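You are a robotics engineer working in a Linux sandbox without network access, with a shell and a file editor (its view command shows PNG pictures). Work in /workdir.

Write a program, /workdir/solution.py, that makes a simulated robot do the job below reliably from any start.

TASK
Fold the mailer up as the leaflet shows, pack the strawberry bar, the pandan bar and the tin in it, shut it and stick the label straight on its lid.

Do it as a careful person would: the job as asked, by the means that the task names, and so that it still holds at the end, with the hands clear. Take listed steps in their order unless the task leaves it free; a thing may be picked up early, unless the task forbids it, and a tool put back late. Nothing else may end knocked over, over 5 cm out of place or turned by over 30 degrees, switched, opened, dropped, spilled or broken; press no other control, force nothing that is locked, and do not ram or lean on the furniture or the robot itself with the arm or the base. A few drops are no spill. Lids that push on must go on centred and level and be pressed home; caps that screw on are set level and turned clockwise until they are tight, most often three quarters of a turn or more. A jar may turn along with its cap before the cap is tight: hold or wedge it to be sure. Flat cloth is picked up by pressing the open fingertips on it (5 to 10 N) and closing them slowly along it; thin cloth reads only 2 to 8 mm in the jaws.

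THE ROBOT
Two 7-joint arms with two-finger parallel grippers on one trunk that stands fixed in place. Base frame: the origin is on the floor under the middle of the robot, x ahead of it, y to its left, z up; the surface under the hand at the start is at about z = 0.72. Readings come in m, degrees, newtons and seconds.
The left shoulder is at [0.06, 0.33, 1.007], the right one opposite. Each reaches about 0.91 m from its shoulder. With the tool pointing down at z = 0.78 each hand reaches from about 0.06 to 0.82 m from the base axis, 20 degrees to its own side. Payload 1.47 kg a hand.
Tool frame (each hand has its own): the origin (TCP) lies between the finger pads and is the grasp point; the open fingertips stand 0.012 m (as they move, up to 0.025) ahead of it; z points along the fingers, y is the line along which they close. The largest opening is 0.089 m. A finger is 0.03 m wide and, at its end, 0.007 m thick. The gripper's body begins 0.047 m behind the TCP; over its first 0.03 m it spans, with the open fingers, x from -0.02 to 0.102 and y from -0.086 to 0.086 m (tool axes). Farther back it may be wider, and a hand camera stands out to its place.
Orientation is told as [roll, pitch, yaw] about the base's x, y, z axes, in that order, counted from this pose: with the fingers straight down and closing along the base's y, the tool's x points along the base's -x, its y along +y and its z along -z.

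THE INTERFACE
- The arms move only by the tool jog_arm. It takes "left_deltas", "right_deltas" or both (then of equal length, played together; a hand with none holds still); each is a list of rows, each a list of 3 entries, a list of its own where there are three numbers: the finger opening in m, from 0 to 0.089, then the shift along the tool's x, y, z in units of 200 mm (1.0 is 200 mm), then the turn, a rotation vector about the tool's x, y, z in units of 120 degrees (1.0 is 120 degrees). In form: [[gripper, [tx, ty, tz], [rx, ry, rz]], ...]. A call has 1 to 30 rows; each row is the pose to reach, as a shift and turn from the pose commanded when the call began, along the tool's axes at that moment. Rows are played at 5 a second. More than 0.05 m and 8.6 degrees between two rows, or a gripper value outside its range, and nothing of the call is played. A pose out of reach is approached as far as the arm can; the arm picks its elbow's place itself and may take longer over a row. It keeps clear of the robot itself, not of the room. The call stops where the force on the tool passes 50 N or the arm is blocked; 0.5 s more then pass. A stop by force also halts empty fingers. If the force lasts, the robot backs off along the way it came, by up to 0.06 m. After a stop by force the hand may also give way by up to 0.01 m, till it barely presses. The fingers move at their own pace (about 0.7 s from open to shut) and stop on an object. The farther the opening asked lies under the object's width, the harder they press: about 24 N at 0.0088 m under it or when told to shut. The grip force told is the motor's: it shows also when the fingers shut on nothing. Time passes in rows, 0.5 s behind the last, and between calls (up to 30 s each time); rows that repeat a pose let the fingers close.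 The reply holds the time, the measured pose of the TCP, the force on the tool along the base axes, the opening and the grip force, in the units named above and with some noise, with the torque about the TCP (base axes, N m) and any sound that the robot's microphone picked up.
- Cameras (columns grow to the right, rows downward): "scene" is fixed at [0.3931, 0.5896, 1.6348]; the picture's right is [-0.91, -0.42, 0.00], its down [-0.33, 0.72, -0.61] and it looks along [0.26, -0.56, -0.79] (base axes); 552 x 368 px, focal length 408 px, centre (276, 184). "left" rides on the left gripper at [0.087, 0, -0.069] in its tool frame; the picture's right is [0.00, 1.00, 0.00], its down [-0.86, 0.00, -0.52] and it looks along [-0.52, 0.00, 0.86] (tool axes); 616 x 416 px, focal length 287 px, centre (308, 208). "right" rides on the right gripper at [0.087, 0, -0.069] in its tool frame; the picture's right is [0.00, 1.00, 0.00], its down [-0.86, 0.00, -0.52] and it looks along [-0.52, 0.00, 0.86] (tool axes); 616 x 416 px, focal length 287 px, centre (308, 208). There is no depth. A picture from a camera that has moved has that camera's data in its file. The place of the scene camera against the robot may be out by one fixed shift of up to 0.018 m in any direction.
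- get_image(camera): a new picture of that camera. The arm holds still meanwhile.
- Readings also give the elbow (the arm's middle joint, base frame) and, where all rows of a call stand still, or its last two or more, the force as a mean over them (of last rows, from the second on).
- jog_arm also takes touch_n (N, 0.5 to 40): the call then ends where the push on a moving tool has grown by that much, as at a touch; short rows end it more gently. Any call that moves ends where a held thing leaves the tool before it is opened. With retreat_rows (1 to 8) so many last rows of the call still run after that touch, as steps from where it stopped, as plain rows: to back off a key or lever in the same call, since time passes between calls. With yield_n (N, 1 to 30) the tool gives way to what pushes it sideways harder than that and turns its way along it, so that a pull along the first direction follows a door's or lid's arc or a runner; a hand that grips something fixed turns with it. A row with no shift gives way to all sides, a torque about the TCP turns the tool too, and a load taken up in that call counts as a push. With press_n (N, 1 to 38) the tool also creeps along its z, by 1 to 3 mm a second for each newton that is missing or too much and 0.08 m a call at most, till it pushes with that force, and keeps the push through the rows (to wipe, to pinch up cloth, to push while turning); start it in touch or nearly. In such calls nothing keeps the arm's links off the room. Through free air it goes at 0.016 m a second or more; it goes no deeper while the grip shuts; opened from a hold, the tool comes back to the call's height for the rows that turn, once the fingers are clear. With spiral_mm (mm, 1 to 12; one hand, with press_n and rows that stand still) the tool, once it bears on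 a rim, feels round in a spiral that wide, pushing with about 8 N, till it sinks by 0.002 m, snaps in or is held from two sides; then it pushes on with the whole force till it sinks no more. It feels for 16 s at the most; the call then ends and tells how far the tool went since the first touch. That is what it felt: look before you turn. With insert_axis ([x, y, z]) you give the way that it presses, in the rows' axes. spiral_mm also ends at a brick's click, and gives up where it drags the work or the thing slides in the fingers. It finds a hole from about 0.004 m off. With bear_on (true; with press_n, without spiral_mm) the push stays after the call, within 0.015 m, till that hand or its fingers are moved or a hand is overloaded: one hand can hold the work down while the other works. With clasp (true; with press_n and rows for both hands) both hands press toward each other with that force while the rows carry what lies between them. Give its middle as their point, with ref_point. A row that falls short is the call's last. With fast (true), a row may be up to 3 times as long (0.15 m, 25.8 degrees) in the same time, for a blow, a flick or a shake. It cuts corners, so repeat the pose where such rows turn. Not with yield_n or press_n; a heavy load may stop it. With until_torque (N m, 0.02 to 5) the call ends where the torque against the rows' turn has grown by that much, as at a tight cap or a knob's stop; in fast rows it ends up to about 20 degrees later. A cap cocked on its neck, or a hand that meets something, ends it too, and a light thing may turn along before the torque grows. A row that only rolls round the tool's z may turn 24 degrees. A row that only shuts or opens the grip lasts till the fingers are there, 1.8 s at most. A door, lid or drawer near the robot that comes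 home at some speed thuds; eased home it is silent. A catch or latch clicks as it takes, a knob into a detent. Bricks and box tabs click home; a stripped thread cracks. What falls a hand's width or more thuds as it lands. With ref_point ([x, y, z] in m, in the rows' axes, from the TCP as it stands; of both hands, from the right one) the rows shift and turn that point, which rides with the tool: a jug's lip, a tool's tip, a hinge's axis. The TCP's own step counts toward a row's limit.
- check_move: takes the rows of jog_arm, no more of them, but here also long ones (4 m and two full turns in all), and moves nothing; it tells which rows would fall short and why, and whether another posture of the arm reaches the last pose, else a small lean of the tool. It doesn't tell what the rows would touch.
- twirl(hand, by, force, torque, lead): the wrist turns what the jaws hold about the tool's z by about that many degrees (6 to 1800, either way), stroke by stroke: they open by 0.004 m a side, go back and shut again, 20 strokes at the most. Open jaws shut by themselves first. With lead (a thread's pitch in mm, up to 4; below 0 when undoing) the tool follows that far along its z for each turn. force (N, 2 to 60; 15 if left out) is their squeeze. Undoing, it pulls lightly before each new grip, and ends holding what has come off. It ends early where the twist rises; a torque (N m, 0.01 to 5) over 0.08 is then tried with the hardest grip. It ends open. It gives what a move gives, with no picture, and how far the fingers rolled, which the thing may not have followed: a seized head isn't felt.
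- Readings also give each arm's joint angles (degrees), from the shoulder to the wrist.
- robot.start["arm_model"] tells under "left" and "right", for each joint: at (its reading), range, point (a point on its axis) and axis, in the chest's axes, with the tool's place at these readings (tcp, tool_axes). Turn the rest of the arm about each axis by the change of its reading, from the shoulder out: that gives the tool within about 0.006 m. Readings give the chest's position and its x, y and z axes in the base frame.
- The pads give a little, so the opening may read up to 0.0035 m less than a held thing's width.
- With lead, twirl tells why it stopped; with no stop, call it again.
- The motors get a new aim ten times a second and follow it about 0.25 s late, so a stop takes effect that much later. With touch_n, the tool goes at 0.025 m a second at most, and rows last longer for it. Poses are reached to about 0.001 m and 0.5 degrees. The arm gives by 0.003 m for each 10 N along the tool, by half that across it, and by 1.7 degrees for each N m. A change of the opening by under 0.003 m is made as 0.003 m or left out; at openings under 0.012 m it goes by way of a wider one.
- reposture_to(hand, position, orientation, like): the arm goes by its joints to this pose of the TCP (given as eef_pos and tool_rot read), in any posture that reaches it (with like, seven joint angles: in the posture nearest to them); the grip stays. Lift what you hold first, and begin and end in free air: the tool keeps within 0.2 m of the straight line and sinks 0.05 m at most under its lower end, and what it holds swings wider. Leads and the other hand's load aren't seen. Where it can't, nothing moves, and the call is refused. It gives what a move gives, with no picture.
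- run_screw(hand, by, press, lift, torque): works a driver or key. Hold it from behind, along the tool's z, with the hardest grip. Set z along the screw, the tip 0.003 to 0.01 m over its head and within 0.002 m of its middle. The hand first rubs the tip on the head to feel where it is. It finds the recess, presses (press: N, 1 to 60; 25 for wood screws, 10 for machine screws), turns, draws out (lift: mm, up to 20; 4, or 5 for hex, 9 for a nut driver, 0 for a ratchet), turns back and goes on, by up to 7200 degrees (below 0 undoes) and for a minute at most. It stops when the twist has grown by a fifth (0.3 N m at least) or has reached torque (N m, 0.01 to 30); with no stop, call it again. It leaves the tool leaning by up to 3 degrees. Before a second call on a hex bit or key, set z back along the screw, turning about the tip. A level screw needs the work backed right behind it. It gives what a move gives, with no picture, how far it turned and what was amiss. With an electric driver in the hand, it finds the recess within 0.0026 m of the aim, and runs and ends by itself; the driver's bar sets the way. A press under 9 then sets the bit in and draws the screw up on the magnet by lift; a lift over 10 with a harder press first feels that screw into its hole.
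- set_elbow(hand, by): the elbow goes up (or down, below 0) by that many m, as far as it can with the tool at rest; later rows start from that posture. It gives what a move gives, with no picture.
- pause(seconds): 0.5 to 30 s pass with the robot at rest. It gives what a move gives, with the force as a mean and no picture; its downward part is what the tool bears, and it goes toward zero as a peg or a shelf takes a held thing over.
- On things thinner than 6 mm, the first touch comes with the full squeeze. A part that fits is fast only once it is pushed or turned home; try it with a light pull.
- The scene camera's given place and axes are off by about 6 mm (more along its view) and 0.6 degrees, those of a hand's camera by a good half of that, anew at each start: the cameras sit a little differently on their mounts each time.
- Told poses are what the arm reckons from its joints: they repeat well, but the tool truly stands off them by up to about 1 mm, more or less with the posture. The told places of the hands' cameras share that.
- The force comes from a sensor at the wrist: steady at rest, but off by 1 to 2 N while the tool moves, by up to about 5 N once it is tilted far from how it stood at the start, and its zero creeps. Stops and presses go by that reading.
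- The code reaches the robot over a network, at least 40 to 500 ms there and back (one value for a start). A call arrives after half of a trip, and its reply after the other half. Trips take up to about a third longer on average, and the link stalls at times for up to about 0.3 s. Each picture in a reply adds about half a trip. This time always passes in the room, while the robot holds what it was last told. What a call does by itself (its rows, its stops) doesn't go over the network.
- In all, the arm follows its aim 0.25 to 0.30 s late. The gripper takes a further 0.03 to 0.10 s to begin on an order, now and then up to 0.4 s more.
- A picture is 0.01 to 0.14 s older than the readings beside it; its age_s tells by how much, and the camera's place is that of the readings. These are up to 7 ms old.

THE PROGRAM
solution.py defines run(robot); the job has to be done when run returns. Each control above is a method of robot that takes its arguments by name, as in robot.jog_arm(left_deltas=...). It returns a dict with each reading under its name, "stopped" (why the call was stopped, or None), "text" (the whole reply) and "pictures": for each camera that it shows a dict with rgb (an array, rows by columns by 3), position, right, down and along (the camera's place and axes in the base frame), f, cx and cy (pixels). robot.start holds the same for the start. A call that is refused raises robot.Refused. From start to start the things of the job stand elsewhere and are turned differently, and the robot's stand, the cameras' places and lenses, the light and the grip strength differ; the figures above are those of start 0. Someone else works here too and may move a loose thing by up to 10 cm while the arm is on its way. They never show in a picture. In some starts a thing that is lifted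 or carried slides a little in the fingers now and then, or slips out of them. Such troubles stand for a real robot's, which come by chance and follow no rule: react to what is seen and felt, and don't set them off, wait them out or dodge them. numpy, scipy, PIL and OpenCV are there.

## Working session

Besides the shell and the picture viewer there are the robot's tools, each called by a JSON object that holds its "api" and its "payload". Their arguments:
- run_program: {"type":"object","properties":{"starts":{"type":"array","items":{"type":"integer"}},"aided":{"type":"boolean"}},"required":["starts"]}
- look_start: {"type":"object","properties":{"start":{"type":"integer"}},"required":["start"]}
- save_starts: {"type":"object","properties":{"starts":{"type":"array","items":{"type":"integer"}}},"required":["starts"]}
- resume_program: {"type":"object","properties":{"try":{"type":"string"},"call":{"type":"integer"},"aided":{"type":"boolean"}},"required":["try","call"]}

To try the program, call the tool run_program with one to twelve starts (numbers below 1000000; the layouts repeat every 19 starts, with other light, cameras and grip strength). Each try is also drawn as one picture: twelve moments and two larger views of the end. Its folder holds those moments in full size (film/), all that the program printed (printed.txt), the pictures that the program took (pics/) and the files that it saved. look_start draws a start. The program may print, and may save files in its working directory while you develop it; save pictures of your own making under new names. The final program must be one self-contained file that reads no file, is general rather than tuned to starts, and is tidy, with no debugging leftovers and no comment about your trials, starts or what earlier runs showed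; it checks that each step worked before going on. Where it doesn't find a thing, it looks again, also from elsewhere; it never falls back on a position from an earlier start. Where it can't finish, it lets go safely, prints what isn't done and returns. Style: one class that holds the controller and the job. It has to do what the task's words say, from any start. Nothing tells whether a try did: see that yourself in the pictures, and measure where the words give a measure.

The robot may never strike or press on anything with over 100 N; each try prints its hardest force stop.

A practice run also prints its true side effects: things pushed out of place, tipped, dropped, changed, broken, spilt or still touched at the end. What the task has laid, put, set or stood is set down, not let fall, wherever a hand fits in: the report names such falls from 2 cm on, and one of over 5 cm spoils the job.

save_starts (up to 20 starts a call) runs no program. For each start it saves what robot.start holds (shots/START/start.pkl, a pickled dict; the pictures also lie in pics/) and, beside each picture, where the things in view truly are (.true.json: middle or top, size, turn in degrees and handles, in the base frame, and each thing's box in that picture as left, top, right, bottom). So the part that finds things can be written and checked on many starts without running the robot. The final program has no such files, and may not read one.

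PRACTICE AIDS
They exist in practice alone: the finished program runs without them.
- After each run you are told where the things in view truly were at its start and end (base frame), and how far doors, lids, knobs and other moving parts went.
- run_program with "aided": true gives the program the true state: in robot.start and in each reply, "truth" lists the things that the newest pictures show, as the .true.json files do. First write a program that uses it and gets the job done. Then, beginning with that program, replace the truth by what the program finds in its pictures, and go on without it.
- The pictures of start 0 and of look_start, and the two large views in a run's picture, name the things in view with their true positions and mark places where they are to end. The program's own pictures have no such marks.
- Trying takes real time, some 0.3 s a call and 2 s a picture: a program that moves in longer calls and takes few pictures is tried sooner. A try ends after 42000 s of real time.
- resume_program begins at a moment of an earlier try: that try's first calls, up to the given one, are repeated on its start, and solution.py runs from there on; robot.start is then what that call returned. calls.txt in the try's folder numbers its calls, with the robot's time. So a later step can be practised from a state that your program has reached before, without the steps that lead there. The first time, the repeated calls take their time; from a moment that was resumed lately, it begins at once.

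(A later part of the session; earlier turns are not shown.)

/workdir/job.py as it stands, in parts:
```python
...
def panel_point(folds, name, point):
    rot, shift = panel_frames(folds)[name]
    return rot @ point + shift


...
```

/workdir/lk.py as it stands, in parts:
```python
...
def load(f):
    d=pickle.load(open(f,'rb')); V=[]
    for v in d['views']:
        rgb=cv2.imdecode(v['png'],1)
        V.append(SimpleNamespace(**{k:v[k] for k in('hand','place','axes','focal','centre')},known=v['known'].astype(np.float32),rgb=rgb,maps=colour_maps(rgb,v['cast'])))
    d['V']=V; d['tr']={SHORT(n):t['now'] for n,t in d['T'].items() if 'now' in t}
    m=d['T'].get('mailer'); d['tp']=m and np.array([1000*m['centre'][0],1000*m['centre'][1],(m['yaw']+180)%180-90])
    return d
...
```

```bash
cd /workdir && cat shape.py fold.py
```

```text
def box(x0, x1, y0, y1):
    return [(x0, y0), (x1, y0), (x1, y1), (x0, y1)]


def grown(polygon, by):
    return polygon * (1 + by / np.abs(polygon).max(0))


def prism(polygon, low, high):
    return np.array([(x, y, z) for z in (low, high) for x, y in polygon], float)


def placed(solids, place, height):
    """Solids moved to (x, y, yaw) at a height."""
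    axes = turn(Z, place[2]).T
    return [solid @ axes + [place[0], place[1], height] for solid in solids]


def within(point, place, rectangle):
    """Whether a point lies in a rectangle centred at (x, y, yaw)."""
    return bool((np.abs((point - place)[:2] @ turn(Z, place[2])[:2, :2]) < np.max(rectangle, 0)).all())


# The blank in mm: x toward the lid, y to the left. Each panel: parent, hinge point, hinge axis, outline.
def blank_panels():
    panels = {
        'floor': (None, (0, 0), X, box(-56.4, 56.4, -93, 93)),
        'front': ('floor', (-56.4, 0), Y, box(-131, -56.4, -90, 90)),
        'back': ('floor', (56.4, 0), -Y, box(56.4, 131.7, -90, 90)),
        'lid': ('back', (131.7, 0), -Y, box(131.7, 241.5, -82, 82)),
        'tuck': ('lid', (241.5, 0), -Y, [(241.5, -77.5), (290, -77.5), (304, -71.5), (310, -57.5),
                                         (310, 57.5), (304, 71.5), (290, 77.5), (241.5, 77.5)])}
    ear = [(58.5, 89.8), (129, 89.8), (127.5, 117), (113.5, 142), (58.5, 142)]
    for side, sign in (('left ', 1), ('right ', -1)):
        for name, parent, hinge, outline in (
                ('back ear', 'back', 89.8, ear),
                ('front ear', 'front', 89.8, [(-x, y) for x, y in ear]),
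                ('outer', 'floor', 93, box(-57.5, 57.5, 93, 168.4)),
                ('top', side + 'outer', 168.4, box(-54, 54, 168.4, 175.2)),
                ('inner', side + 'top', 175.2, [(-53.5, 175.2), (53.5, 175.2), (50.5, 248.5), (-50.5, 248.5)]),
                ('wing', 'lid', 81.8, [(134.5, 81.8), (235, 81.8), (212, 147.5), (180, 147.5), (160, 130), (144, 108)])):
            panels[side + name] = parent, (0, sign * hinge), sign * X, [(x, sign * y) for x, y in outline]
    return panels


PANELS = blank_panels()

# Lifting by an edge: fold angle, push on the edge (N), fingertip past the edge, yaw, pitch, roll, opening.
BACK_LIFT = [(5, 6, 6, -28, 6, 14), (12, 5.5, 6, -27, 8, 16), (22, 5, 6, -26, 10, 18), (35, 4, 7, -23, 10, 20),
             (50, 2, 8, -17, 10, 20), (65, 0, 10, -10, 10, 20), (80, 0, 13, -3, 10, 20), (90, 0, 15, 0, 5, 20)]
FRONT_LIFT = [(12, 6.5, 6, -9, 5, 14, 89), (20, 6.5, 6, -8, 7, 14, 89), (30, 6, 6, -7, 10, 12, 89),
              (40, 5, 7, -5, 12, 10, 89), (48, 4, 8, -3, 14, 8, 76), (55, 3, 9, -2, 14, 8, 60),
              (62, 2, 10, 0, 14, 8, 44), (70, 0, 11, 0, 14, 8, 28)]
SIDE_LIFT = [(5, 4.5, 6, -9, 5, 14, 89), (12, 4, 6, -9, 7, 14, 89), (22, 4, 6, -8, 10, 12, 89),
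             (35, 3, 7, -6, 14, 10, 89), (50, 2, 8, -3, 18, 6, 75), (62, 0, 10, 0, 20, 3, 55),
             (74, 0, 12, 0, 20, 0, 35), (84, 0, 12, 0, 20, 0, 18)]
# Bending the back wall over: fold angle, radius, fingertip past that, y, lean toward x, lean toward y.
BACK_CREASE = [(26, 180, 14, 120, 12, 24), (28, 164, 14, 120, 12, 24), (42, 164, 14, 120, 12, 24),
               (56, 164, 14, 120, 12, 24), (70, 164, 14, 120, 10, 24), (84, 164, 14, 120, 10, 24),
               (98, 146, 0, 116, 8, 24), (112, 142, 0, 108, 6, 22), (124, 136, 0, 92, 4, 18),
               (128, 115, 0, 66, 4, 12), (126, 88, 0, 50, 4, 8), (124, 63, 0, 40, 4, 6), (160, 62, 0, 40, 4, 6)]
# Sweeping an ear: angle round its hinge, radius, height, camera, lean toward x, lean toward y.
EAR_SWEEP = {
    1: [(-68, 50, 14, 0, 12, 44), (-30, 46, 14, 0, 8, 44), (0, 45, 14, 0, 6, 44), (25, 45, 15, 0, 3, 44),
        (45, 45, 17, 3, 0, 45), (65, 45, 19, 6, -3, 46), (85, 44, 22, 10, -5, 46), (105, 44, 22, 14, -6, 46),
        (120, 44, 21, 17, -6, 46), (133, 44, 20, 20, -6, 46)],
    -1: [(-70, 54, 11, 0, -12, 28), (-30, 46, 11, 0, -10, 28), (0, 45, 11, 0, -9, 28), (25, 45, 13, 4, -6, 28),
         (45, 45, 16, 10, -3, 30), (65, 45, 19, 18, 0, 32), (85, 44, 22, 26, 0, 34), (105, 44, 22, 32, 0, 36),
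         (120, 44, 21, 36, 0, 38), (133, 44, 20, 38, 0, 40)]}


def panel_frames(folds):
    """Each panel's rotation and shift from the flat blank, for the given fold angles."""
    frames = {None: (np.eye(3), np.zeros(3))}
    for name, (parent, hinge, axis, _) in PANELS.items():
        rot, shift = frames[parent]
        fold, pivot = turn(axis, folds.get(name, 0)), np.array([*hinge, 1.5])
        frames[name] = rot @ fold, shift + rot @ (pivot - fold @ pivot)
    return frames


def panel_point(folds, name, point):
    rot, shift = panel_frames(folds)[name]
    return rot @ point + shift


SLABS = {name: prism(panel[3], 0, 3) for name, panel in PANELS.items()}


def mailer_solids(folds):
    frames = panel_frames(folds)
    return [slab @ frames[name][0].T + frames[name][1] for name, slab in SLABS.items()]


def hook_axes(outward, aside, yaw, pitch, roll):
    """Fingers closing along a compass angle, the wrist leaning outward by pitch and aside by roll."""
    return turn(Z, outward - aside * yaw) @ turn(Y, pitch) @ turn(X, -aside * roll) @ tool(90)


def on_hinge(hinge, outward, aside, along, angle, radius, depth, yaw, pitch, roll, opening=OPEN):
    """The outer finger's trailing corner against the underside of a panel turned by angle about its hinge."""
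    point = (compass(outward) * (hinge + radius * cos(angle) + 1.5 * sin(angle)) + compass(outward + 90) * along
             + Z * (1.5 + radius * sin(angle) - 1.5 * cos(angle)))
    return pose(point, hook_axes(outward, aside, yaw, pitch, roll), opening, (14 * aside, opening / 2, -depth))


def on_wing(angle, radius, depth, yaw, pitch, roll, along=121):
    return on_hinge(56.4, 0, 1, along, angle, radius, depth, yaw, pitch, roll)


def on_front(*how):
    return flipped(on_hinge(56.4, 180, -1, -58, *how))


# Things to pack: the solid, its width, the fingertips' place along it and over its foot, and its x in the mailer.
BAR = np.vstack([prism(box(-49.5, 49.5, -21, 21), 9, 9), prism(box(-45.3, 45.3, -18.5, 18.5), 0.5, 19)])
TIN = prism([26 * compass(angle)[:2] for angle in range(0, 360, 15)], 0, 25)
WAFER = SimpleNamespace(solid=BAR, width=42, ahead=-20, above=4.8, x=1)
ITEMS = {'strawberry bar': WAFER, 'pandan bar': WAFER,
         'tin': SimpleNamespace(solid=TIN, width=52, ahead=0, above=10, x=-17)}
# How far from the mailer's middle a bar is set down, and how far it is pushed on toward a side wall.
BAR_SET, BAR_HOME = 8., 55.


def grip_on(thing, place, foot):
    """The hand on a thing that lies at (x, y, yaw) and at the height foot."""
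    point = [place[0], place[1], foot + thing.above] + thing.ahead * compass(place[2])
    return pose(point, turn(Z, place[2]) @ tool(180, -3), thing.width)


# Sweeping a lid wing: fold angle, the hand's lean toward x and toward y.
WING_SWEEP = [(-22, 18, 25), (0, 18, 27), (30, 15, 35), (60, 5, 42), (90, -15, 40), (120, -32, 25), (140, -40, 12),
              (156, -42, 3)]


def against(point, normal, axes):
    """Closed fingertips set against a face, over a point of it."""
    return pose(point + normal * (np.abs(normal @ axes) @ [15.5, 6.5, 0]), axes)


def on_lid(lid, name, reach, y=0., tuck=0., height=0.):
    """A point of the lid's or the tuck flap's outer face, reach from its hinge, with the box folded up."""
    return panel_point({'back': 90, 'lid': lid, 'tuck': tuck}, name, (PANELS[name][1][0] + reach, y, height))


LABEL, LABEL_Y, FEEDER_HEIGHT = box(-46, 46, -50, 50), -18., 75.4


def on_label(opening, roll=0.):
    """The lower finger under the label's near left corner, bent up; the label lies about the origin."""
    bend, tip = turn(Y, 40), turn(X, roll)
    point = [-15.3, 16.7, 0.5] + tip @ bend @ [-15, 18, 0]
    return pose(point, tip @ bend @ turn(Z, -12) @ tool(90, -90), opening, (0, -opening / 2, 0))


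def viewpoint(target, distance, *how):
    """The pose at which the hand camera has the target in the middle of what the fingers leave free."""
    axes = tool(*how)
    return np.asarray(target, float) - axes @ [87 - distance * sin(19), 0, distance * cos(19) - 69], axes, 0.


def finger_solids(p):
    """The fingers and knuckles of a hand at a pose."""
    tcp, axes, opening = p
    gap, reach = opening / 2, finger_reach(opening)
    finger = np.vstack([prism(box(-16, 16, gap, gap + 7), reach, reach), prism(box(-19, 19, gap, gap + 28), reach - 56, reach - 38)])
    knuckles = prism(box(-20, 20, -52 - 0.41 * opening, 52 + 0.41 * opening), -60, reach - 54)
    return [solid @ axes.T + tcp for solid in (finger, finger * [1, -1, 1], knuckles)]


# Views for truing up a hand camera: distance, camera, lean toward x, lean toward y.
TRUING_VIEWS = [(440, 205, 0, 0), (400, -80, 0, 25), (400, 0, -25, 0), (380, 90, 0, 10)]
# The share of a drag that is lost as the fingers creep over the card.
CREEP = 0.18
BOARD, FEEDER = box(-100, 100, -75, 75), box(-46, 97, -60, 60)

# Where each stage wants the mailer, seen from the left: the best (x, y, yaw), the leeway in each, the points that
# need the table under them, and the room that the hands need beside the feeder and beside the lower board.
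SITES = {
    'back': ((400, 40, 12), (45, 90, 9), [(-42, -40), (-18, -205)], [(92, 275, 0, 165)], []),
    'front': ((480, -20, 0), (80, 80, 12), [(-150, 15), (-150, 60), (-32, -205)], [(-60, 60, -285, 0)], []),
    'side': ((455, -40, 0), (55, 70, 9), [(-58, 93), (-58, -93), (-32, 262)],
             [(-160, 230, 0, 275), (-110, 66, 0, 304)], [(-150, 150, 0, 227), (-32, 32, 0, 280)]),
    'pack': ((450, -20, -8), (45, 70, 14), [(-60, 96), (-60, -96), (-30, -220)], [], [(-130, 130, -215, 0)]),
    'shut': ((455, 20, 8), (35, 35, 5), [(-60, 96), (-60, -96)], [(-100, 100, -140, 0)], [])}
PICKING_ROOM = (-125, 125, -210, 210)


def clearance(places, side, polygon, rooms):
    """For each place, how far a polygon on the table stays from some rectangles that ride with the mailer."""
    corners = np.array(polygon)[:, :2]
    points = np.linspace(corners, np.roll(corners, 1, 0), 8, endpoint=False).reshape(-1, 2) - places[:, None, :2]
    c, s = cos(places[:, 2:]), sin(places[:, 2:])
    x, y = c * points[..., 0] + s * points[..., 1], side * (c * points[..., 1] - s * points[..., 0])
    return np.min([np.maximum(np.maximum(x0 - x, x - x1), np.maximum(y0 - y, y - y1)).min(1)
                   for x0, x1, y0, y1 in rooms], 0)

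    # ---- folding

    def scoop(self, edge, outward, aside, flip, pin, push):
        """Get the outer finger's pad behind a panel's edge while the far hand pins the floor at pin.

        One corner of the pad is pressed to the edge and rolled up with it, then the other corner is swung
        in lower down. Gives the edge's offset from where it was expected.
        """
        hand, out, lift = self.near, compass(outward), 28 * sin(14) + 0.5

        def corner(gap, height, *tilt):
            p = pose([*edge, height] + gap * out, hook_axes(outward, aside, *tilt), OPEN, (-14 * aside, OPEN / 2, 0))
            return flipped(p) if flip else p

        self.move(self.far, up(pin, 8), other=[corner(7, 10, 6, 2.5, 0)], step=45)
        down = self.touch(hand, corner(7, -6, 6, 2.5, 0), force=2, step=2)
        height = down[0][2] - corner(7, 0, 6, 2.5, 0)[0][2]
        self.hold_down(self.far, pin, 33)
        contact, give = corner(0, height, 6, 2.5, 0), self.compliance(hand)
        aim = 2 * out - give @ (3 * Z + 2 * out)
        for _ in range(12):
            self.move(hand, shifted(contact, aim), step=3, settle=1)
            force = self.force(hand)
            missing = push + force[2] - force @ out
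            if missing < 1 and force[2] > 1.5:
                break
            aim = aim - give @ (np.clip(missing, -2, 3) * (force[2] > 1.5) * out + np.clip(3 - force[2], -1, 2) * Z)
        offset = (self.actual(hand)[0] - contact[0]) @ out * out + height * Z
        self.S(f'edge {offset.round(1)}')
        by = offset - self.compliance(hand) @ (push * out)
        self.move(hand, shifted(corner(0, lift, 6, 3, 14), by), step=5, angle=4)
        self.move(hand, shifted(corner(0, lift, 0, 3.5, 14), by), shifted(corner(4, lift, -9, 5, 14), by), step=5, angle=3)
        self.S('scooped')
        return offset

    def pressed(self, path, steps, offset, outward, slant=0.):
        """A lifting path aimed into the edge, so that the pad keeps its friction hold."""
        give, out = self.compliance(self.near), compass(outward)
        result = []
        for p, (angle, push, *_) in zip(path, steps):
            along = cos(slant) * (cos(angle) * out + sin(angle) * Z) + sin(slant) * compass(outward + 90)
            result.append(shifted(p, (offset @ along - offset[2] * along[2]) * along + offset[2] * Z - push * give @ along))
        return result

    def raise_back(self):
        self.make_room('back', 1)
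        near, far = self.near, self.far
        path = [flipped(on_wing(angle, 164.8, *rest)) for angle, _, *rest in BACK_LIFT]
        first = flipped(pose([237, 97, 0], hook_axes(19.3, 1, 6, 2.5, 0), OPEN, (-14, OPEN / 2, 0)))
        pin = pose([-25, -40, 7], tool(-90, -5, -18))
        self.approach(near, [first, path[0], path[-1]], 280)
        self.approach(far, [pin])
        offset = self.scoop((230.4, 95), 19.3, 1, True, pin, 6.5)
        lift = self.pressed(path, BACK_LIFT, offset, 0, 19.3)
        self.move(near, lift[0], step=6, angle=4)
        self.move(near, *lift[1:3], step=10)
        self.move(near, *lift[3:], step=18)
        self.S('back up')
        self.move(near, *path[-2:2:-1], shifted(path[3], [16, 0, -4]), shifted(path[3], [20, 0, 100]), step=25)
        self.let_up(far)

    def crease_back(self):
        self.make_room('back', 1)
        near, far = self.near, self.far

        def behind(angle, radius, depth, along, *lean):
            point = [56.4 + radius * cos(angle) + 1.5 * sin(angle), along, 1.5 + radius * sin(angle) - 1.5 * cos(angle)]
            return pose(point, tool(0, *lean), 0, (-15, 0, -depth))

        path = [behind(*step) for step in BACK_CREASE]
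        pin = pose([0, -205, 5], tool(0, 0, -15))
        self.approach(near, [path[0], path[5], path[8], path[-1]], 280)
        self.approach(far, [pin])
        self.move(far, up(pin, 8), other=[up(path[0], 70)], step=45)
        self.hold_down(far, pin, 32)
        self.move(near, *path[:9], step=20)
        self.move(near, *path[9:12], step=12)
        self.overbend(lambda angle: behind(angle, 62, 0, 40, 4, 6), 135)
        free = behind(84, 150, 0, 118, 10, 24)
        self.move(near, *path[11:5:-1], free, shifted(free, [15, 70, 40]), step=20)
        self.let_up(far)

    def overbend(self, at, start):
        """Press a wall far over and give the crease time to set."""
        self.move(self.near, at(start), at(146), at(155), step=6, settle=10)
        self.move(self.near, at(161), step=3, settle=10)
        self.move(self.near, at(166), step=3, settle=18)
        self.S('166')
        self.move(self.near, at(150), at(start), step=8)

    def raise_front(self):
        self.make_room('front', 1, -1)
        near = self.near
        path = [on_front(angle, 74.6, *rest) for angle, _, *rest in FRONT_LIFT]
        first = flipped(pose([-138, 30, 0], hook_axes(180, -1, 6, 2.5, 0), OPEN, (14, OPEN / 2, 0)))
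        over = [on_front(angle, 63, 0, 0, 14, 8, 22) for angle in (80, 90)]
        self.approach(near, [first, path[1], path[-1], over[-1]])
        offset = self.scoop((-131, 30), 180, -1, True, self.pin_floor(-22, -25), 6.5)
        lift = self.pressed(path, FRONT_LIFT, offset, 180)
        self.move(near, *lift[:3], step=8)
        self.move(near, *lift[3:], *over, step=7)
        self.S('front up')
        rest = [on_front(angle, 76, 12, 0, 14, 8, 22) for angle in (68, 54, 36)]
        self.move(near, over[0], *rest, shifted(rest[-1], [-14, 0, 0]), shifted(rest[-1], [-16, 0, 60]), step=12)
        self.leave_floor()

    def crease_front(self):
        self.make_room('front', 1, -1)
        near, far = self.near, self.far

        def behind(angle, radius, depth):
            point = [-56.4 - radius * cos(angle) - 1.5 * sin(angle), -40, 1.5 + radius * sin(angle) - 1.5 * cos(angle)]
            return pose(point, tool(75, -14, 10), 0, (10, 7, -depth))

        hook = [behind(32, 86, 12)] + [behind(angle, 75, 12) for angle in (36, 50, 64)]
        over = [behind(angle, 63, 0) for angle in (78, 92, 105, 118, 130, 158)]
        pin = pose([-15, -205, 5], tool(0, 0, -18))
        self.approach(near, [hook[0], over[1], over[-1]])
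        self.approach(far, [pin])
        self.move(far, up(pin, 8), other=[up(hook[0], 30)], step=45)
        self.hold_down(far, pin, 32)
        self.move(near, *hook, *over[:5], step=12)
        self.overbend(lambda angle: behind(angle, 63, 0), 135)
        self.move(near, *over[-2::-1], behind(60, 80, 12), behind(66, 170, 12), step=15)
        self.let_up(far)

    def fold_ear(self, end):
        """Sweep the ear of the back (end 1) or front (end -1) wall round, pushing low down by its foot."""
        path = [pose([end * (56.4 + 0.1 * z - radius * sin(angle)), 89.8 + radius * cos(angle), z], tool(*lean))
                for angle, radius, z, *lean in EAR_SWEEP[end]]
        behind = shifted(path[0], [26 * end, 0, 0])
        start = shifted(behind, [0, 45, 20])
        self.approach(self.near, [start, behind, *path[::3]])
        self.move(self.near, up(start, 60), start, behind, step=45)
        self.move(self.near, *path, step=9, settle=3)
        self.move(self.near, *path[-2:3:-1], shifted(path[4], [0, 50, 40]), step=15)
        self.S('ear rest')

    def fold_ears(self, side):
        self.make_room('side', side)
        pin = self.pin_floor()
        self.move(self.far, up(pin, 8), step=45)
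        self.hold_down(self.far, pin, 22)
        self.fold_ear(1)
        self.fold_ear(-1)
        self.leave_floor()

    def pin_floor(self, y=-12, lean=-11):
        """Bring the far hand in under the standing lid, to just over the place where it is to pin the floor."""
        pin = pose([-18, y, 3 - 15 * sin(lean)], tool(180, -3, lean))
        entry = shifted(pin, [-24, 0, 90])
        self.approach(self.far, [entry, pin])
        self.move(self.far, entry, shifted(pin, [-8, 0, 55]), up(pin, 25), step=30)
        return pin

    def leave_floor(self):
        self.let_up(self.far, 25)
        here = self.aimed(self.far)
        self.move(self.far, shifted(here, [-8, -15, 55]), shifted(here, [-24, -60, 90]), shifted(here, [-20, -130, 130]))

    def fold_side(self, side):
        self.make_room('side', side)
        near, far = self.near, self.far
        path = [on_hinge(93, 90, -1, -14, angle, 155.2, *rest) for angle, _, *rest in SIDE_LIFT]
        first = pose([-14, 255, 0], hook_axes(90, -1, 6, 2.5, 0), OPEN, (14, OPEN / 2, 0))

        def rolled(roll, reach, pitch, opening, finger):
            point = panel_point({'left outer': 90, 'left top': roll / 2, 'left inner': roll / 2}, 'left inner',
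                                (-12, 175.2 + reach, 0))
            return pose(point, tool(180, 0, pitch), opening, (0, finger * opening / 2, 0))

        over = [rolled(roll, 62, pitch, 18, 1) for roll, pitch in ((5, 20), (20, 24), (35, 28), (52, 28), (65, 24), (78, 20))]
        self.approach(near, [first, path[1], path[-1], over[-1]])
        offset = self.scoop((-14, 248.5), 90, -1, False, self.pin_floor(), 4.5)
        lift = self.pressed(path, SIDE_LIFT, offset, 90)
        self.move(near, lift[0], step=6, angle=4)
        self.move(near, *lift[1:3], step=10)
        self.move(near, *lift[3:], step=12)
        self.S('side up')
        self.move(near, *over[:4], step=8)
        self.leave_floor()
        self.move(near, *over[4:], step=8)
        self.S('roll 78')
        self.move(near, rolled(88, 60, 20, 18, 1), *(rolled(88, 58, 20, g, 1) for g in (12, 6, 0)), step=5)
        self.move(near, rolled(90, 55, -10, 0, -1), step=5)
        self.move(near, *(rolled(92, 54, -10, g, -1) for g in range(8, 81, 8)), step=6)
        self.move(near, rolled(95, 54, 12, 80, -1), step=6, angle=4)
        steps = []
        for roll in range(102, 167, 8):
            pitch, reach = np.interp(roll, (95, 140, 166), (12, 5, 0)), np.interp(roll, (95, 140), (54, 66))
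            inset = 95.5 - rolled(roll, reach, 0, 0, 0)[0][1]
            steps.append(rolled(roll, reach, pitch, inset / cos(pitch), -1))
        self.move(near, *steps[:6], step=6)
        self.S('roll 142')
        self.move(near, *steps[6:], step=6)
        self.S('roll 166')
        low = pose([-12, 89.6, 12], tool(180), 6)
        self.move(near, opened(shifted(low, [0, -3, 0]), 14), opened(low, 0), step=3, settle=4)
        self.S('squeeze')
        self.move(near, low, settle=2)
        low = up(low, -4)
        for force in (20, 30, 42):
            self.bear(near, low, force * Z, leeway=4, along=np.outer(Z, Z))
        self.S(f'pushed {self.actual(near)[0][2] - 25:.1f}')
        self.move(near, self.aimed(near), settle=10)
        self.move(near, up(low, 2), step=4)
        self.move(near, opened(up(low, 2), 24), settle=1)
        self.move(near, opened(up(low, 20), 60), opened(up(low, 95), 70))

    def stand_back(self):
        """Both hands up, out to their sides and into a known posture."""
        for hand in HANDS:
            self.park(hand)
```

```bash
cd /workdir && for r in 62 64 68 70; do echo == $r; grep -E "room|edge|^==" runs/072_start$r/trace.txt; done; cat lg.py; sed -n '/== shut/,$p' runs/072_start64/trace.txt
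```

```text
== 62
== survey @0 t=0
39 edge 232 board [ 648. -144.    0.] 0.73
== back @39 t=69
39 room back 1 [388. 101.   2.] -> [342.  58.  12.] cost 2.7
63 room back 1 [343.  59.  11.] -> [342.  58.  12.] cost 2.7
98 edge [-0.  -0.   0.6]: F 8.9 3.8 2.1 g 89/1 | 
115 room back 1 [341.  58.  12.] -> [366.  34.  12.] cost 1.5
142 room back 1 [355.  47.  11.] -> [355.  47.  11.] cost 1.0
== front @167 t=360
167 room front 1 [358.  47.  10.] -> [450. -26.  -4.] cost 1.2
188 room front 1 [448. -22.  -4.] -> [448. -22.  -4.] cost 0.7
211 edge [-0.1  0.  -0. ]: F -9.0 -4.6 3.0 g 89/0 | back=85
228 room front 1 [448. -23.  -4.] -> [448. -23.  -4.] cost 0.6
== side @254 t=560
254 room side 1 [456. -24.  -6.] -> [438. -38.   0.] cost 1.0
269 room side 1 [438. -39.   0.] -> [438. -39.   0.] cost 0.1
299 room side 1 [438. -39.  -0.] -> [438. -39.  -0.] cost 0.6
314 edge [-0.  -0.6  0.6]: F 1.0 9.0 2.7 g 89/0 | 
== side2 @354 t=773
354 room side -1 [438. -38.  -0.] -> [390.  34.  -4.] cost 2.5
369 room side -1 [390.  34.  -4.] -> [390.  34.  -4.] cost 1.6
402 room side -1 [389.  37.  -4.] -> [389.  37.  -4.] cost 1.7
436 room side -1 [389.  39.  -5.] -> [389.  39.  -5.] cost 1.7
470 room side -1 [389.  42.  -5.] -> [389.  42.  -5.] cost 1.8
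== 64
== survey @0 t=0
39 edge 233 board [ 564. -229.   85.] 0.72
== back @39 t=55
39 room back 1 [419.  91. -21.] -> [378.  46.  12.] cost 1.1
64 room back 1 [389.  61.   5.] -> [389.  61.   5.] cost 0.7
76 edge [-0.8 -0.3  0.4]: F 8.0 6.2 3.5 g 89/0 | 
93 room back 1 [388.  61.   5.] -> [388.  61.   5.] cost 0.7
== front @118 t=210
118 room front -1 [390.  60.   5.] -> [438.  34.  -4.] cost 1.4
141 room front -1 [431.  36.  -3.] -> [431.  36.  -3.] cost 0.5
162 edge [ 0.2 -0.   0.4]: F -9.8 -3.9 1.7 g 89/1 | back=92 | -0 -3 1 -92.0 t0
179 room front -1 [431.  37.  -3.] -> [431.  37.  -3.] cost 0.5
== side @204 t=384
204 room side 1 [436.  38.  -2.] -> [390. -26.   0.] cost 2.4
219 room side 1 [390. -27.  -0.] -> [390. -27.  -0.] cost 1.5
253 room side 1 [389. -28.  -0.] -> [389. -28.  -0.] cost 2.3
286 room side 1 [389. -29.   0.] -> [390. -38.  -4.] cost 2.5
301 room side 1 [390. -39.  -4.] -> [390. -39.  -4.] cost 1.6
331 room side 1 [390. -39.  -4.] -> [390. -39.  -4.] cost 1.6
347 edge [-0.  -1.3  0.7]: F 0.9 8.0 2.0 g 89/1 | 
== side2 @387 t=718
387 room side -1 [391. -38.  -5.] -> [426. 118.   0.] cost 2.4
402 room side -1 [426. 118.  -0.] -> [426. 118.  -0.] cost 1.5
435 room side -1 [426. 118.  -0.] -> [426. 118.  -0.] cost 1.5
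454 edge [-0.  -1.1  0.1]: F 1.7 7.3 2.6 g 89/1 | 
== pack @490 t=906
490 room pack 1 [427. 119.  -0.] -> [390.  10. -16.] cost 3.3
505 room pack 1 [390.  10. -16.] -> [390.  10. -16.] cost 2.5
== shut @592 t=1087
592 room shut -1 [390.  10. -16.] -> [438. -26.  -8.] cost 1.2
607 room shut -1 [437. -25.  -8.] -> [437. -25.  -8.] cost 0.3
== 68
== survey @0 t=0
39 edge 283 board [ 562. -227.  100.] 0.79
== back @39 t=60
39 room back 1 [407.  73.  -1.] -> [378.  34.   8.] cost 1.3
63 room back 1 [378.  38.   7.] -> [378.  38.   7.] cost 0.5
77 edge [0.1 0.  0.4]: F 9.8 6.8 4.4 g 89/0 | 
94 room back 1 [378.  37.   7.] -> [378.  37.   7.] cost 0.5
== front @120 t=216
120 room front 1 [379.  37.   7.] -> [438.  34. -12.] cost 3.0
142 room front 1 [417.  37.  -5.] -> [438.  34. -12.] cost 3.0
190 edge [ 0.5 -0.   0.3]: F -4.5 -2.1 2.1 g 89/1 | back=91
207 room front 1 [432.  34. -10.] -> [432.  34. -10.] cost 1.6
== side @234 t=444
234 room side 1 [439.  33. -12.] -> [402.  10.   0.] cost 2.4
249 room side 1 [402.   9.  -0.] -> [402.   9.  -0.] cost 1.5
279 room side 1 [402.   9.   0.] -> [402.   9.   0.] cost 1.5
310 room side 1 [402.   9.   0.] -> [402.   9.   0.] cost 1.5
340 room side 1 [402.   9.   0.] -> [402.   9.   0.] cost 1.5
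== 70
== survey @0 t=0
40 edge 234 board [ 566. -115.   90.] 0.73
== back @40 t=68
40 room back 1 [346. 150.   7.] -> [366. 118.  12.] cost 2.2
62 room back 1 [365. 116.  12.] -> [365. 116.  12.] cost 1.3
74 edge [-0.9 -0.3  0.6]: F 8.2 3.9 3.2 g 89/0 | 
91 room back 1 [364. 115.  12.] -> [364. 115.  12.] cost 1.3
== front @116 t=238
116 room front 1 [367. 115.  12.] -> [402. -26.  -8.] cost 2.3
138 room front 1 [399. -44. -18.] -> [402. -26.  -8.] cost 2.3
181 edge [-0.1  0.   0.5]: F -8.9 -5.3 2.9 g 89/1 | back=90
198 room front 1 [402. -27.  -9.] -> [402. -27.  -9.] cost 1.5
== side @222 t=475
222 room side 1 [407. -28. -10.] -> [390.  10.  -4.] cost 3.0
237 room side 1 [391.  10.  -4.] -> [391.  10.  -4.] cost 2.1
267 room side 1 [391.   9.  -4.] -> [378.  -2.   0.] cost 3.2
282 room side 1 [378.  -2.  -0.] -> [378.  -2.  -0.] cost 2.2
310 room side 1 [378.  -3.  -0.] -> [378.  -3.  -0.] cost 2.3
337 room side 1 [378.  -3.  -0.] -> [378.  -3.  -0.] cost 2.3
import pickle,sys,numpy as np,glob
np.set_printoptions(suppress=True,linewidth=200)
L=pickle.load(open(glob.glob(f'/workdir/runs/{sys.argv[1]}*/log.pkl')[0],'rb'))
for o in L:
    if int(sys.argv[2])<=o['n']<int(sys.argv[3]) and 'left_eef_pos' in o:
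        print(o['n'],o['name'][:4],*[f"{h[0]} {np.round(np.array(o[h+'_eef_pos'])*1000,1)} {o[h+'_tool_rot']} g{o[h+'_grip_width']*1000:.1f} F{o[h+'_contact_force']} T{o[h+'_wrist_torque']} q{np.round(o[h+'_joint angles']).astype(int)}" for h in (sys.argv[4:] or ('left','right'))])
== shut @592 t=1087
592 room shut -1 [390.  10. -16.] -> [438. -26.  -8.] cost 1.2
look@607 s0.96 err [-0.6  0.8 -0.3] 
607 room shut -1 [437. -25.  -8.] -> [437. -25.  -8.] cost 0.3
616 peak: F -0.3 0.6 -0.2 g 0/23 | Lw=154
look@628 s0.94 err [-0.4  0.3 -0.4] Lw=91(90)
637 peak: F -0.9 -0.2 0.6 g 0/20 | Lw=90 Rw=154
look@649 s0.98 err [-0.4  0.7 -0.5] Rw=92(90)
659 tuck 96: F -0.4 0.7 -0.5 g 3/25 | Rw=90 tuck=95
662 tuck rest: F 0.4 -0.5 -0.5 g 50/0 | 
667 112: F -0.5 -0.1 3.4 g 80/2 | lid=4 tuck=108
671 60: F -1.8 0.3 3.9 g 48/2 | lid=58 tuck=113
672 73: F 1.2 0.2 1.0 g 68/1 | lid=71 tuck=104
673 86: F 1.9 -2.7 10.5 g 74/5 | lid=78 tuck=100
674 90: F 5.7 -3.3 15.2 g 75/8 | 
look@686 s0.93 err [-0.5  0.2  0.5] lid=87(78) tuck=88(100)
689 pressed 19.1: F 1.6 0.5 2.2 g 0/23 | back=91 | 0 0 2 -99.0 t1
691 pressed 18.9: F 1.5 0.2 2.3 g 0/22 | 
693 pressed 18.3: F 0.2 -0.8 3.3 g 0/23 | 
```

```bash
cd /workdir && grep -h "^str" runs/0[67]*/printed.txt | tail -20; sed -n '/== pack/,/== shut/p' runs/072_start64/trace.txt; cat pn.py up.py; python3 pn.py 072_start64 591 606 685 686; ls runs/072_start64/film | tail -4
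```

```text
str [ 3 54 12] -2 t0; pan [  5 -53  12] 1 t0; tin [-17   1  15] -83 t0
str [ 5 53 12] 0 t0; pan [  6 -52  12] 0 t0; tin [-17   1  15] 0 t0
str [ 5 52 12] 0 t0; pan [  5 -52  12] 0 t0; tin [-16   1  15] 1 t0
str [ 2 60 12] -2 t0; pan [  2 -59  12] 1 t0; tin [-17   0  15] 0 t0
== pack @490 t=906
490 room pack 1 [427. 119.  -0.] -> [390.  10. -16.] cost 3.3
look@505 s0.96 err [ 0.3 -0.3 -0.1] 
505 room pack 1 [390.  10. -16.] -> [390.  10. -16.] cost 2.5
509 spot str [ 591. -273.   83.] 0.91 1.00 err [0.3 0.3]: F -0.4 0.8 0.0 g 0/21 |  | 390 10 1 -106.0 t0
513 spot str [ 591. -273.   83.] 0.92 0.81 err [-0.4 -0.4]: F -0.8 0.1 0.4 g 66/0 | Ri=86 | 390 10 1 -106.0 t0
517 grip: F -0.8 0.6 0.1 g 42/18 |  | 390 10 1 -106.0 t0
518 lifted: F -0.3 0.1 -0.5 g 42/18 |  | 390 10 1 -106.0 t0
523 slip [0.8 0.9 1.4] 1.00 true centre [1.  0.6 0.4] t0: F -1.1 0.4 -0.5 g 42/18 | 
524 low: F -0.6 0.0 0.3 g 42/19 | 
525 down 0.6: F -0.4 0.3 0.2 g 42/18 | 
527 pushed: F -0.2 0.6 0.0 g 48/0 | 
534 spot str [407.  63. 163.] 0.85 0.98 err [-0.1  1. ]: F -0.6 0.3 -0.3 g 0/23 | 
537 spot pan [ 517. -266.   84.] 0.86 0.92 err [-0.1  0.4]: F -0.2 0.5 -0.2 g 0/23 |  | 390 10 1 -106.0 t0
541 spot pan [ 517. -265.   85.] 0.91 0.69 err [-0.2  1.1]: F -0.5 0.4 -0.5 g 66/0 |  | 390 10 1 -106.0 t0
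545 grip: F -0.4 0.4 -0.3 g 42/18 |  | 390 10 1 -106.0 t0
546 lifted: F -0.7 0.5 -0.5 g 42/18 |  | 390 10 1 -106.0 t0
551 slip [1.3 1.8 1.3] 0.96 true centre [1.5 0.6 0.1] t0: F -0.4 -0.0 -0.2 g 42/18 | 
552 low: F -0.4 0.1 -0.5 g 42/18 | 
553 down 0.9: F -0.5 -0.3 -0.3 g 42/17 | 
555 pushed: F -1.0 -0.1 0.1 g 48/0 | 
562 spot pan [376. -44. 164.] 0.52 0.76 err [-0.8 -0.9]: F -0.9 -0.2 -0.1 g 0/22 | 
565 spot tin [ 566. -161.   -1.] 0.84 1.00 err [0.3 0.6]: F -0.4 0.5 0.2 g 0/22 |  | 390 10 1 -106.0 t0
569 spot tin [ 566. -163.   -3.] 0.74 0.96 err [-0.4 -1.4]: F -0.7 0.5 -0.4 g 76/0 |  | 390 10 1 -106.0 t0
573 grip: F -0.4 0.5 -0.1 g 52/18 |  | 390 10 1 -106.0 t0
574 lifted: F -0.3 0.3 -0.4 g 52/18 |  | 390 10 1 -106.0 t0
578 low: F -0.6 0.4 -0.3 g 52/18 | 
579 down 0.1: F -0.5 0.5 0.5 g 52/18 | 
586 ring 0.89: F 0.6 0.1 -0.2 g 0/22 | 
look@592 s0.96 err [ 0.2 -0.3 -0.2] 
== shut @592 t=1087
import sys,pickle,glob,json,os
# pn.py RUN n...: picture files of get_image calls n
d=glob.glob(f'/workdir/runs/{sys.argv[1]}*')[0]; L=[o['n'] for o in pickle.load(open(d+'/log.pkl','rb')) if o['name']=='get_image']
F=sorted(f for f in glob.glob(d+'/pics/*.png') if not os.path.basename(f).startswith('000'))
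F.sort(key=lambda f:int(os.path.basename(f).split('_')[0]))
if len(L)!=len(F): print('#',len(L),len(F),file=sys.stderr)
print(*[F[len(F)-len(L)+L.index(min(L,key=lambda k:abs(k-int(n))))] for n in sys.argv[2:]])
import sys
from PIL import Image
# usage: up.py out scale cols rot files...
out=sys.argv[1]; sc=float(sys.argv[2]); cols=int(sys.argv[3]); rot=int(sys.argv[4]); fs=sys.argv[5:]
from PIL import ImageDraw
ims=[Image.open(f).convert('RGB').rotate(rot,expand=True) for f in fs]
ims=[i.resize((int(i.width*sc),int(i.height*sc)),Image.LANCZOS) for i in ims]
w=max(i.width for i in ims); h=max(i.height for i in ims)
W=Image.new('RGB',(w*min(cols,len(ims)),h*((len(ims)+cols-1)//cols)))
for j,i in enumerate(ims):
    ImageDraw.Draw(i).text((3,3),fs[j].split('/')[-1],fill=(255,255,0))
    W.paste(i,(w*(j%cols),h*(j//cols)))
W.save(out)
/workdir/runs/072_start64/pics/650_right.png /workdir/runs/072_start64/pics/665_right.png /workdir/runs/072_start64/pics/747_right.png /workdir/runs/072_start64/pics/747_right.png
08_786s.png
09_967s.png
10_1132s.png
11_1340s.png
```

```bash
cd /workdir && python3 up.py v/a.png 1.2 2 0 $(python3 pn.py 072_start64 586 591 682 686) && python3 lg.py 072_start64 670 676 left; python3 lg.py 072_start64 526 529 right
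```

```text
670 jog_ l [423.  -13.5 879.8] [16.2, 0.1, -98.5] g42.5 F[0.5, 0.6, 4.1] T[-0.05, 0.06, 0.01] q[103   9 -58 131  -5  31 132]
671 jog_ l [405.3 -11.3 842.1] [26.9, -0.1, -98.7] g48.0 F[-1.8, 0.0, 3.9] T[-0.07, 0.04, -0.01] q[116  15 -68 142 -17  12 148]
672 jog_ l [387.5  -8.  827.2] [18.8, 0.1, -98.7] g67.9 F[1.2, -0.4, 1.0] T[-0.06, 0.04, -0.01] q[106  12 -57 141  -7  19 139]
673 jog_ l [386.8  -8.5 819.4] [11.4, -0.2, -98.3] g73.9 F[2.3, 2.4, 10.5] T[-0.05, -0.37, 0.02] q[ 96  14 -47 136   6  26 127]
674 jog_ l [390.2  -8.9 819.1] [9.6, -0.5, -98.2] g74.9 F[6.1, 2.4, 15.2] T[0.05, -0.53, 0.1] q[ 93  14 -45 134   9  28 124]
675 jog_ l [395.6  72.  930.6] [8.1, -0.3, -98.7] g71.5 F[0.9, 0.0, 0.1] T[-0.04, 0.13, -0.01] q[ 89 -17 -48 136 -22  50 136]
526 jog_ r [372.   23.2 751.2] [-0.1, -4.3, -16.1] g48.0 F[-0.6, 0.6, -0.1] T[-0.09, -0.09, 0.02] q[  41   22    8  130  -15   28 -102]
527 jog_ r [396.4  52.7 765.2] [31.0, -7.0, -16.1] g48.0 F[0.0, 0.6, 0.0] T[-0.06, 0.0, -0.01] q[  25   26   17  142  -18  -17 -109]
528 jog_ r [395.9  50.6 768.4] [31.1, -7.0, -16.0] g48.0 F[0.1, 0.8, 0.0] T[-0.09, 0.0, -0.01] q[  24   25   17  143  -19  -17 -108]
```

View /workdir/v/a.png

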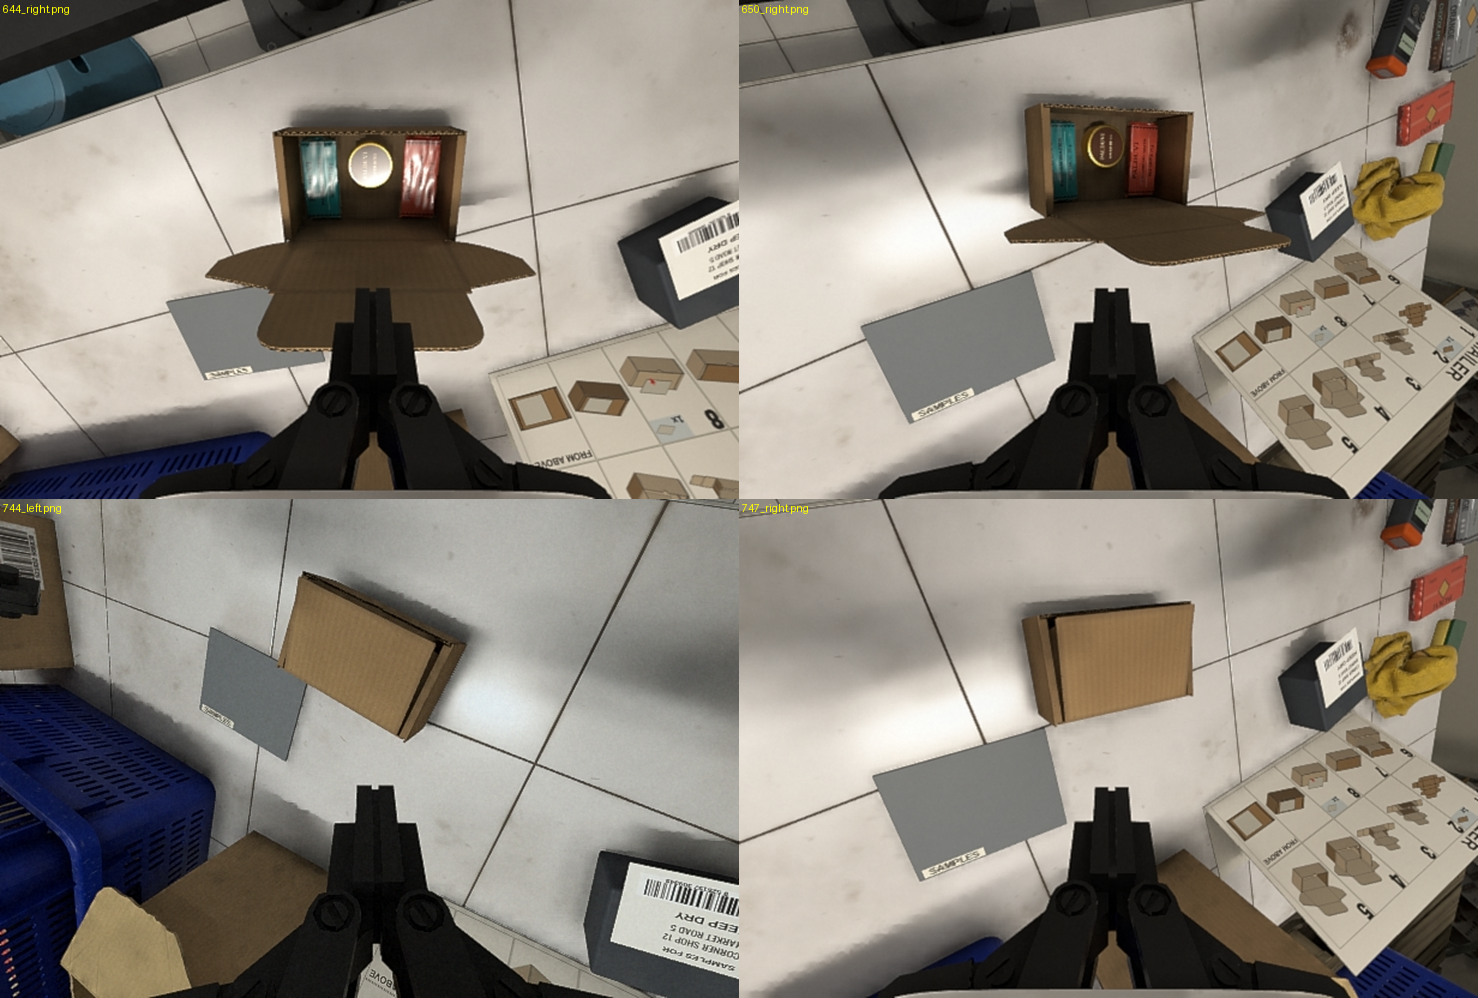

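```bash
cd /workdir && cat > t29.py <<'E'
exec(open('job.py').read())
np.set_printoptions(suppress=True,precision=1)
for lid,tuck in ((78.5,100),(82,97),(90,90)):
    f={'back':90,'lid':lid,'tuck':tuck,'left wing':90}
    print(lid,'tuck tip',[panel_point(f,'tuck',(310,57,h)) for h in (0,3)],'wing',[panel_point(f,'left wing',(x,147.5,h)) for x in (180,212) for h in (0,3)])
print(panel_point({'left outer':90,'left top':90,'left inner':90},'left inner',(0,248,0)))
import pickle
L=pickle.load(open('runs/072_start64/log.pkl','rb'))
for o in L:
    if o['n'] in (592,607,649,672,673,674,686) and o.get('truth'):
        print(o['n'],[(t['name'],t['centre'],t.get('now'),t.get('size')) for t in o['truth'] if any(k in t['name'] for k in('bar','tin','wing','tuck')) and 'barcode' not in t['name']])
E
python3 t29.py; diff <(sed -n '/def push_astride/,/def push_home/p' pack.py) <(grep -n -A14 "def push" old/c9/pack.py | head -30) | head -50; grep -n "BAR_" old/c9/*.py | head
```

```text
78.5 tuck tip [array([-54.5,  57. ,  30.3]), array([-51.5,  57. ,  30.2])] wing [array([-4. , 83.3, 22. ]), array([-4. , 80.3, 22. ]), array([-35.4,  83.3,  28.4]), array([-35.4,  80.3,  28.4])]
82 tuck tip [array([-55. ,  57. ,  23.6]), array([-52. ,  57. ,  23.6])] wing [array([-0.6, 83.3, 18.5]), array([-0.6, 80.3, 18.5]), array([-32.3,  83.3,  22.9]), array([-32.3,  80.3,  22.9])]
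90 tuck tip [array([-54.9,  57. ,   8.3]), array([-51.9,  57. ,   8.3])] wing [array([ 8.1, 83.3, 11.1]), array([ 8.1, 80.3, 11.1]), array([-23.9,  83.3,  11.1]), array([-23.9,  80.3,  11.1])]
[ 0.  84.7  4.1]
592 [('strawberry bar', [0.408, 0.067, 0.732], None, [0.099, 0.042, 0.018]), ('pandan bar', [0.376, -0.047, 0.732], None, [0.099, 0.042, 0.018]), ('tin', [0.374, 0.015, 0.735], None, [0.052, 0.052, 0.025]), ('mailer tuck flap', [0.446, -0.007, 0.94], -0.2, None), ('mailer right lid wing', [0.415, -0.112, 0.851], -0.4, None), ('mailer left lid wing', [0.476, 0.099, 0.851], 0.4, None)]
607 [('strawberry bar', [0.448, 0.033, 0.732], None, [0.099, 0.042, 0.018]), ('pandan bar', [0.432, -0.084, 0.732], None, [0.099, 0.042, 0.018]), ('tin', [0.421, -0.023, 0.735], None, [0.052, 0.052, 0.025]), ('mailer tuck flap', [0.495, -0.034, 0.94], -0.2, None), ('mailer right lid wing', [0.479, -0.143, 0.851], -0.4, None), ('mailer left lid wing', [0.51, 0.075, 0.851], 0.4, None)]
649 [('strawberry bar', [0.447, 0.033, 0.732], None, [0.099, 0.042, 0.018]), ('pandan bar', [0.432, -0.083, 0.732], None, [0.099, 0.042, 0.018]), ('tin', [0.421, -0.023, 0.735], None, [0.052, 0.052, 0.025]), ('mailer tuck flap', [0.492, -0.034, 0.94], -0.5, None), ('mailer right lid wing', [0.454, -0.111, 0.851], 90.2, None), ('mailer left lid wing', [0.477, 0.051, 0.851], 90.5, None)]
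672 [('strawberry bar', [0.448, 0.033, 0.732], None, [0.099, 0.042, 0.018]), ('pandan bar', [0.432, -0.083, 0.732], None, [0.099, 0.042, 0.018]), ('tin', [0.421, -0.022, 0.735], None, [0.052, 0.052, 0.025]), ('mailer tuck flap', [0.387, -0.018, 0.797], 104.2, None), ('mailer right lid wing', [0.421, -0.106, 0.787], 90.2, None), ('mailer left lid wing', [0.445, 0.056, 0.787], 90.5, None)]
673 [('strawberry bar', [0.448, 0.034, 0.732], None, [0.099, 0.042, 0.018]), ('pandan bar', [0.432, -0.083, 0.732], None, [0.099, 0.042, 0.018]), ('tin', [0.421, -0.022, 0.735], None, [0.052, 0.052, 0.025]), ('mailer tuck flap', [0.385, -0.018, 0.782], 99.6, None), ('mailer right lid wing', [0.423, -0.106, 0.779], 90.2, None), ('mailer left lid wing', [0.447, 0.056, 0.779], 90.4, None)]
674 [('strawberry bar', [0.448, 0.033, 0.732], None, [0.099, 0.042, 0.018]), ('pandan bar', [0.432, -0.083, 0.732], None, [0.099, 0.042, 0.018]), ('tin', [0.421, -0.022, 0.735], None, [0.052, 0.052, 0.025]), ('mailer tuck flap', [0.385, -0.018, 0.782], 99.5, None), ('mailer right lid wing', [0.423, -0.106, 0.779], 90.2, None), ('mailer left lid wing', [0.447, 0.056, 0.779], 90.4, None)]
686 [('strawberry bar', [0.448, 0.034, 0.732], None, [0.099, 0.042, 0.018]), ('tin', [0.421, -0.021, 0.735], None, [0.052, 0.052, 0.025]), ('mailer left lid wing', [0.446, 0.057, 0.779], 90.5, None), ('mailer right lid wing', [0.422, -0.105, 0.779], 90.2, None)]
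1,11c1,15
<     def push_astride(self, way):
<         """With the fingers still astride a bar, push it to its side wall; the hand rolls to clear that wall."""
<         opening = WAFER.width + 6
<         path = [pose([-2, way * (BAR_SET + part * (BAR_HOME - BAR_SET) - WAFER.width / 2 - 2 * (part == 0)), 13],
<                      tool(180, -7, -way * 31 * part ** 0.7), opening, (0, -way * opening / 2, 0))
<                 for part in np.linspace(0, 1, 7)]
<         self.move('right', *path, step=8, angle=5, settle=2)
<         self.S('pushed', 'right')
<         self.move('right', shifted(path[-1], [0, -2 * way, 3]))
< 
<     def push_home(self, y, way):
---
> 105:    def push_aside(self, thing):
> 106-        """With the fingers still astride a thing, push it to its side wall; the hand rolls to clear that wall."""
> 107-        way, opening = np.sign(thing.last - thing.y), thing.width + 6
> 108-        x, lean, height = (thing.x, thing.lean, 15) if thing.solid is TIN else (thing.x - 4, -7, 13)
> 109-        path = [pose([x, thing.y + part * (thing.last - thing.y) - way * (thing.width / 2 + 2 * (part == 0)), height],
> 110-                     tool(180, lean, -way * 30 * part ** 0.7), opening, (0, -way * opening / 2, 0))
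> 111-                for part in np.linspace(0, 1, 7)]
> 112-        self.move('right', *path, step=8, angle=5, settle=2)
> 113-        self.S('pushed', 'right')
> 114-        self.move('right', shifted(path[-1], [0, -2 * way, 3]))
> 115-
> 116-    def pack(self, item):
> 117-        def attempt_it(attempt):
> 118-            self.park('left')
> 119-            if attempt == 0 or not self.packed(item):
```

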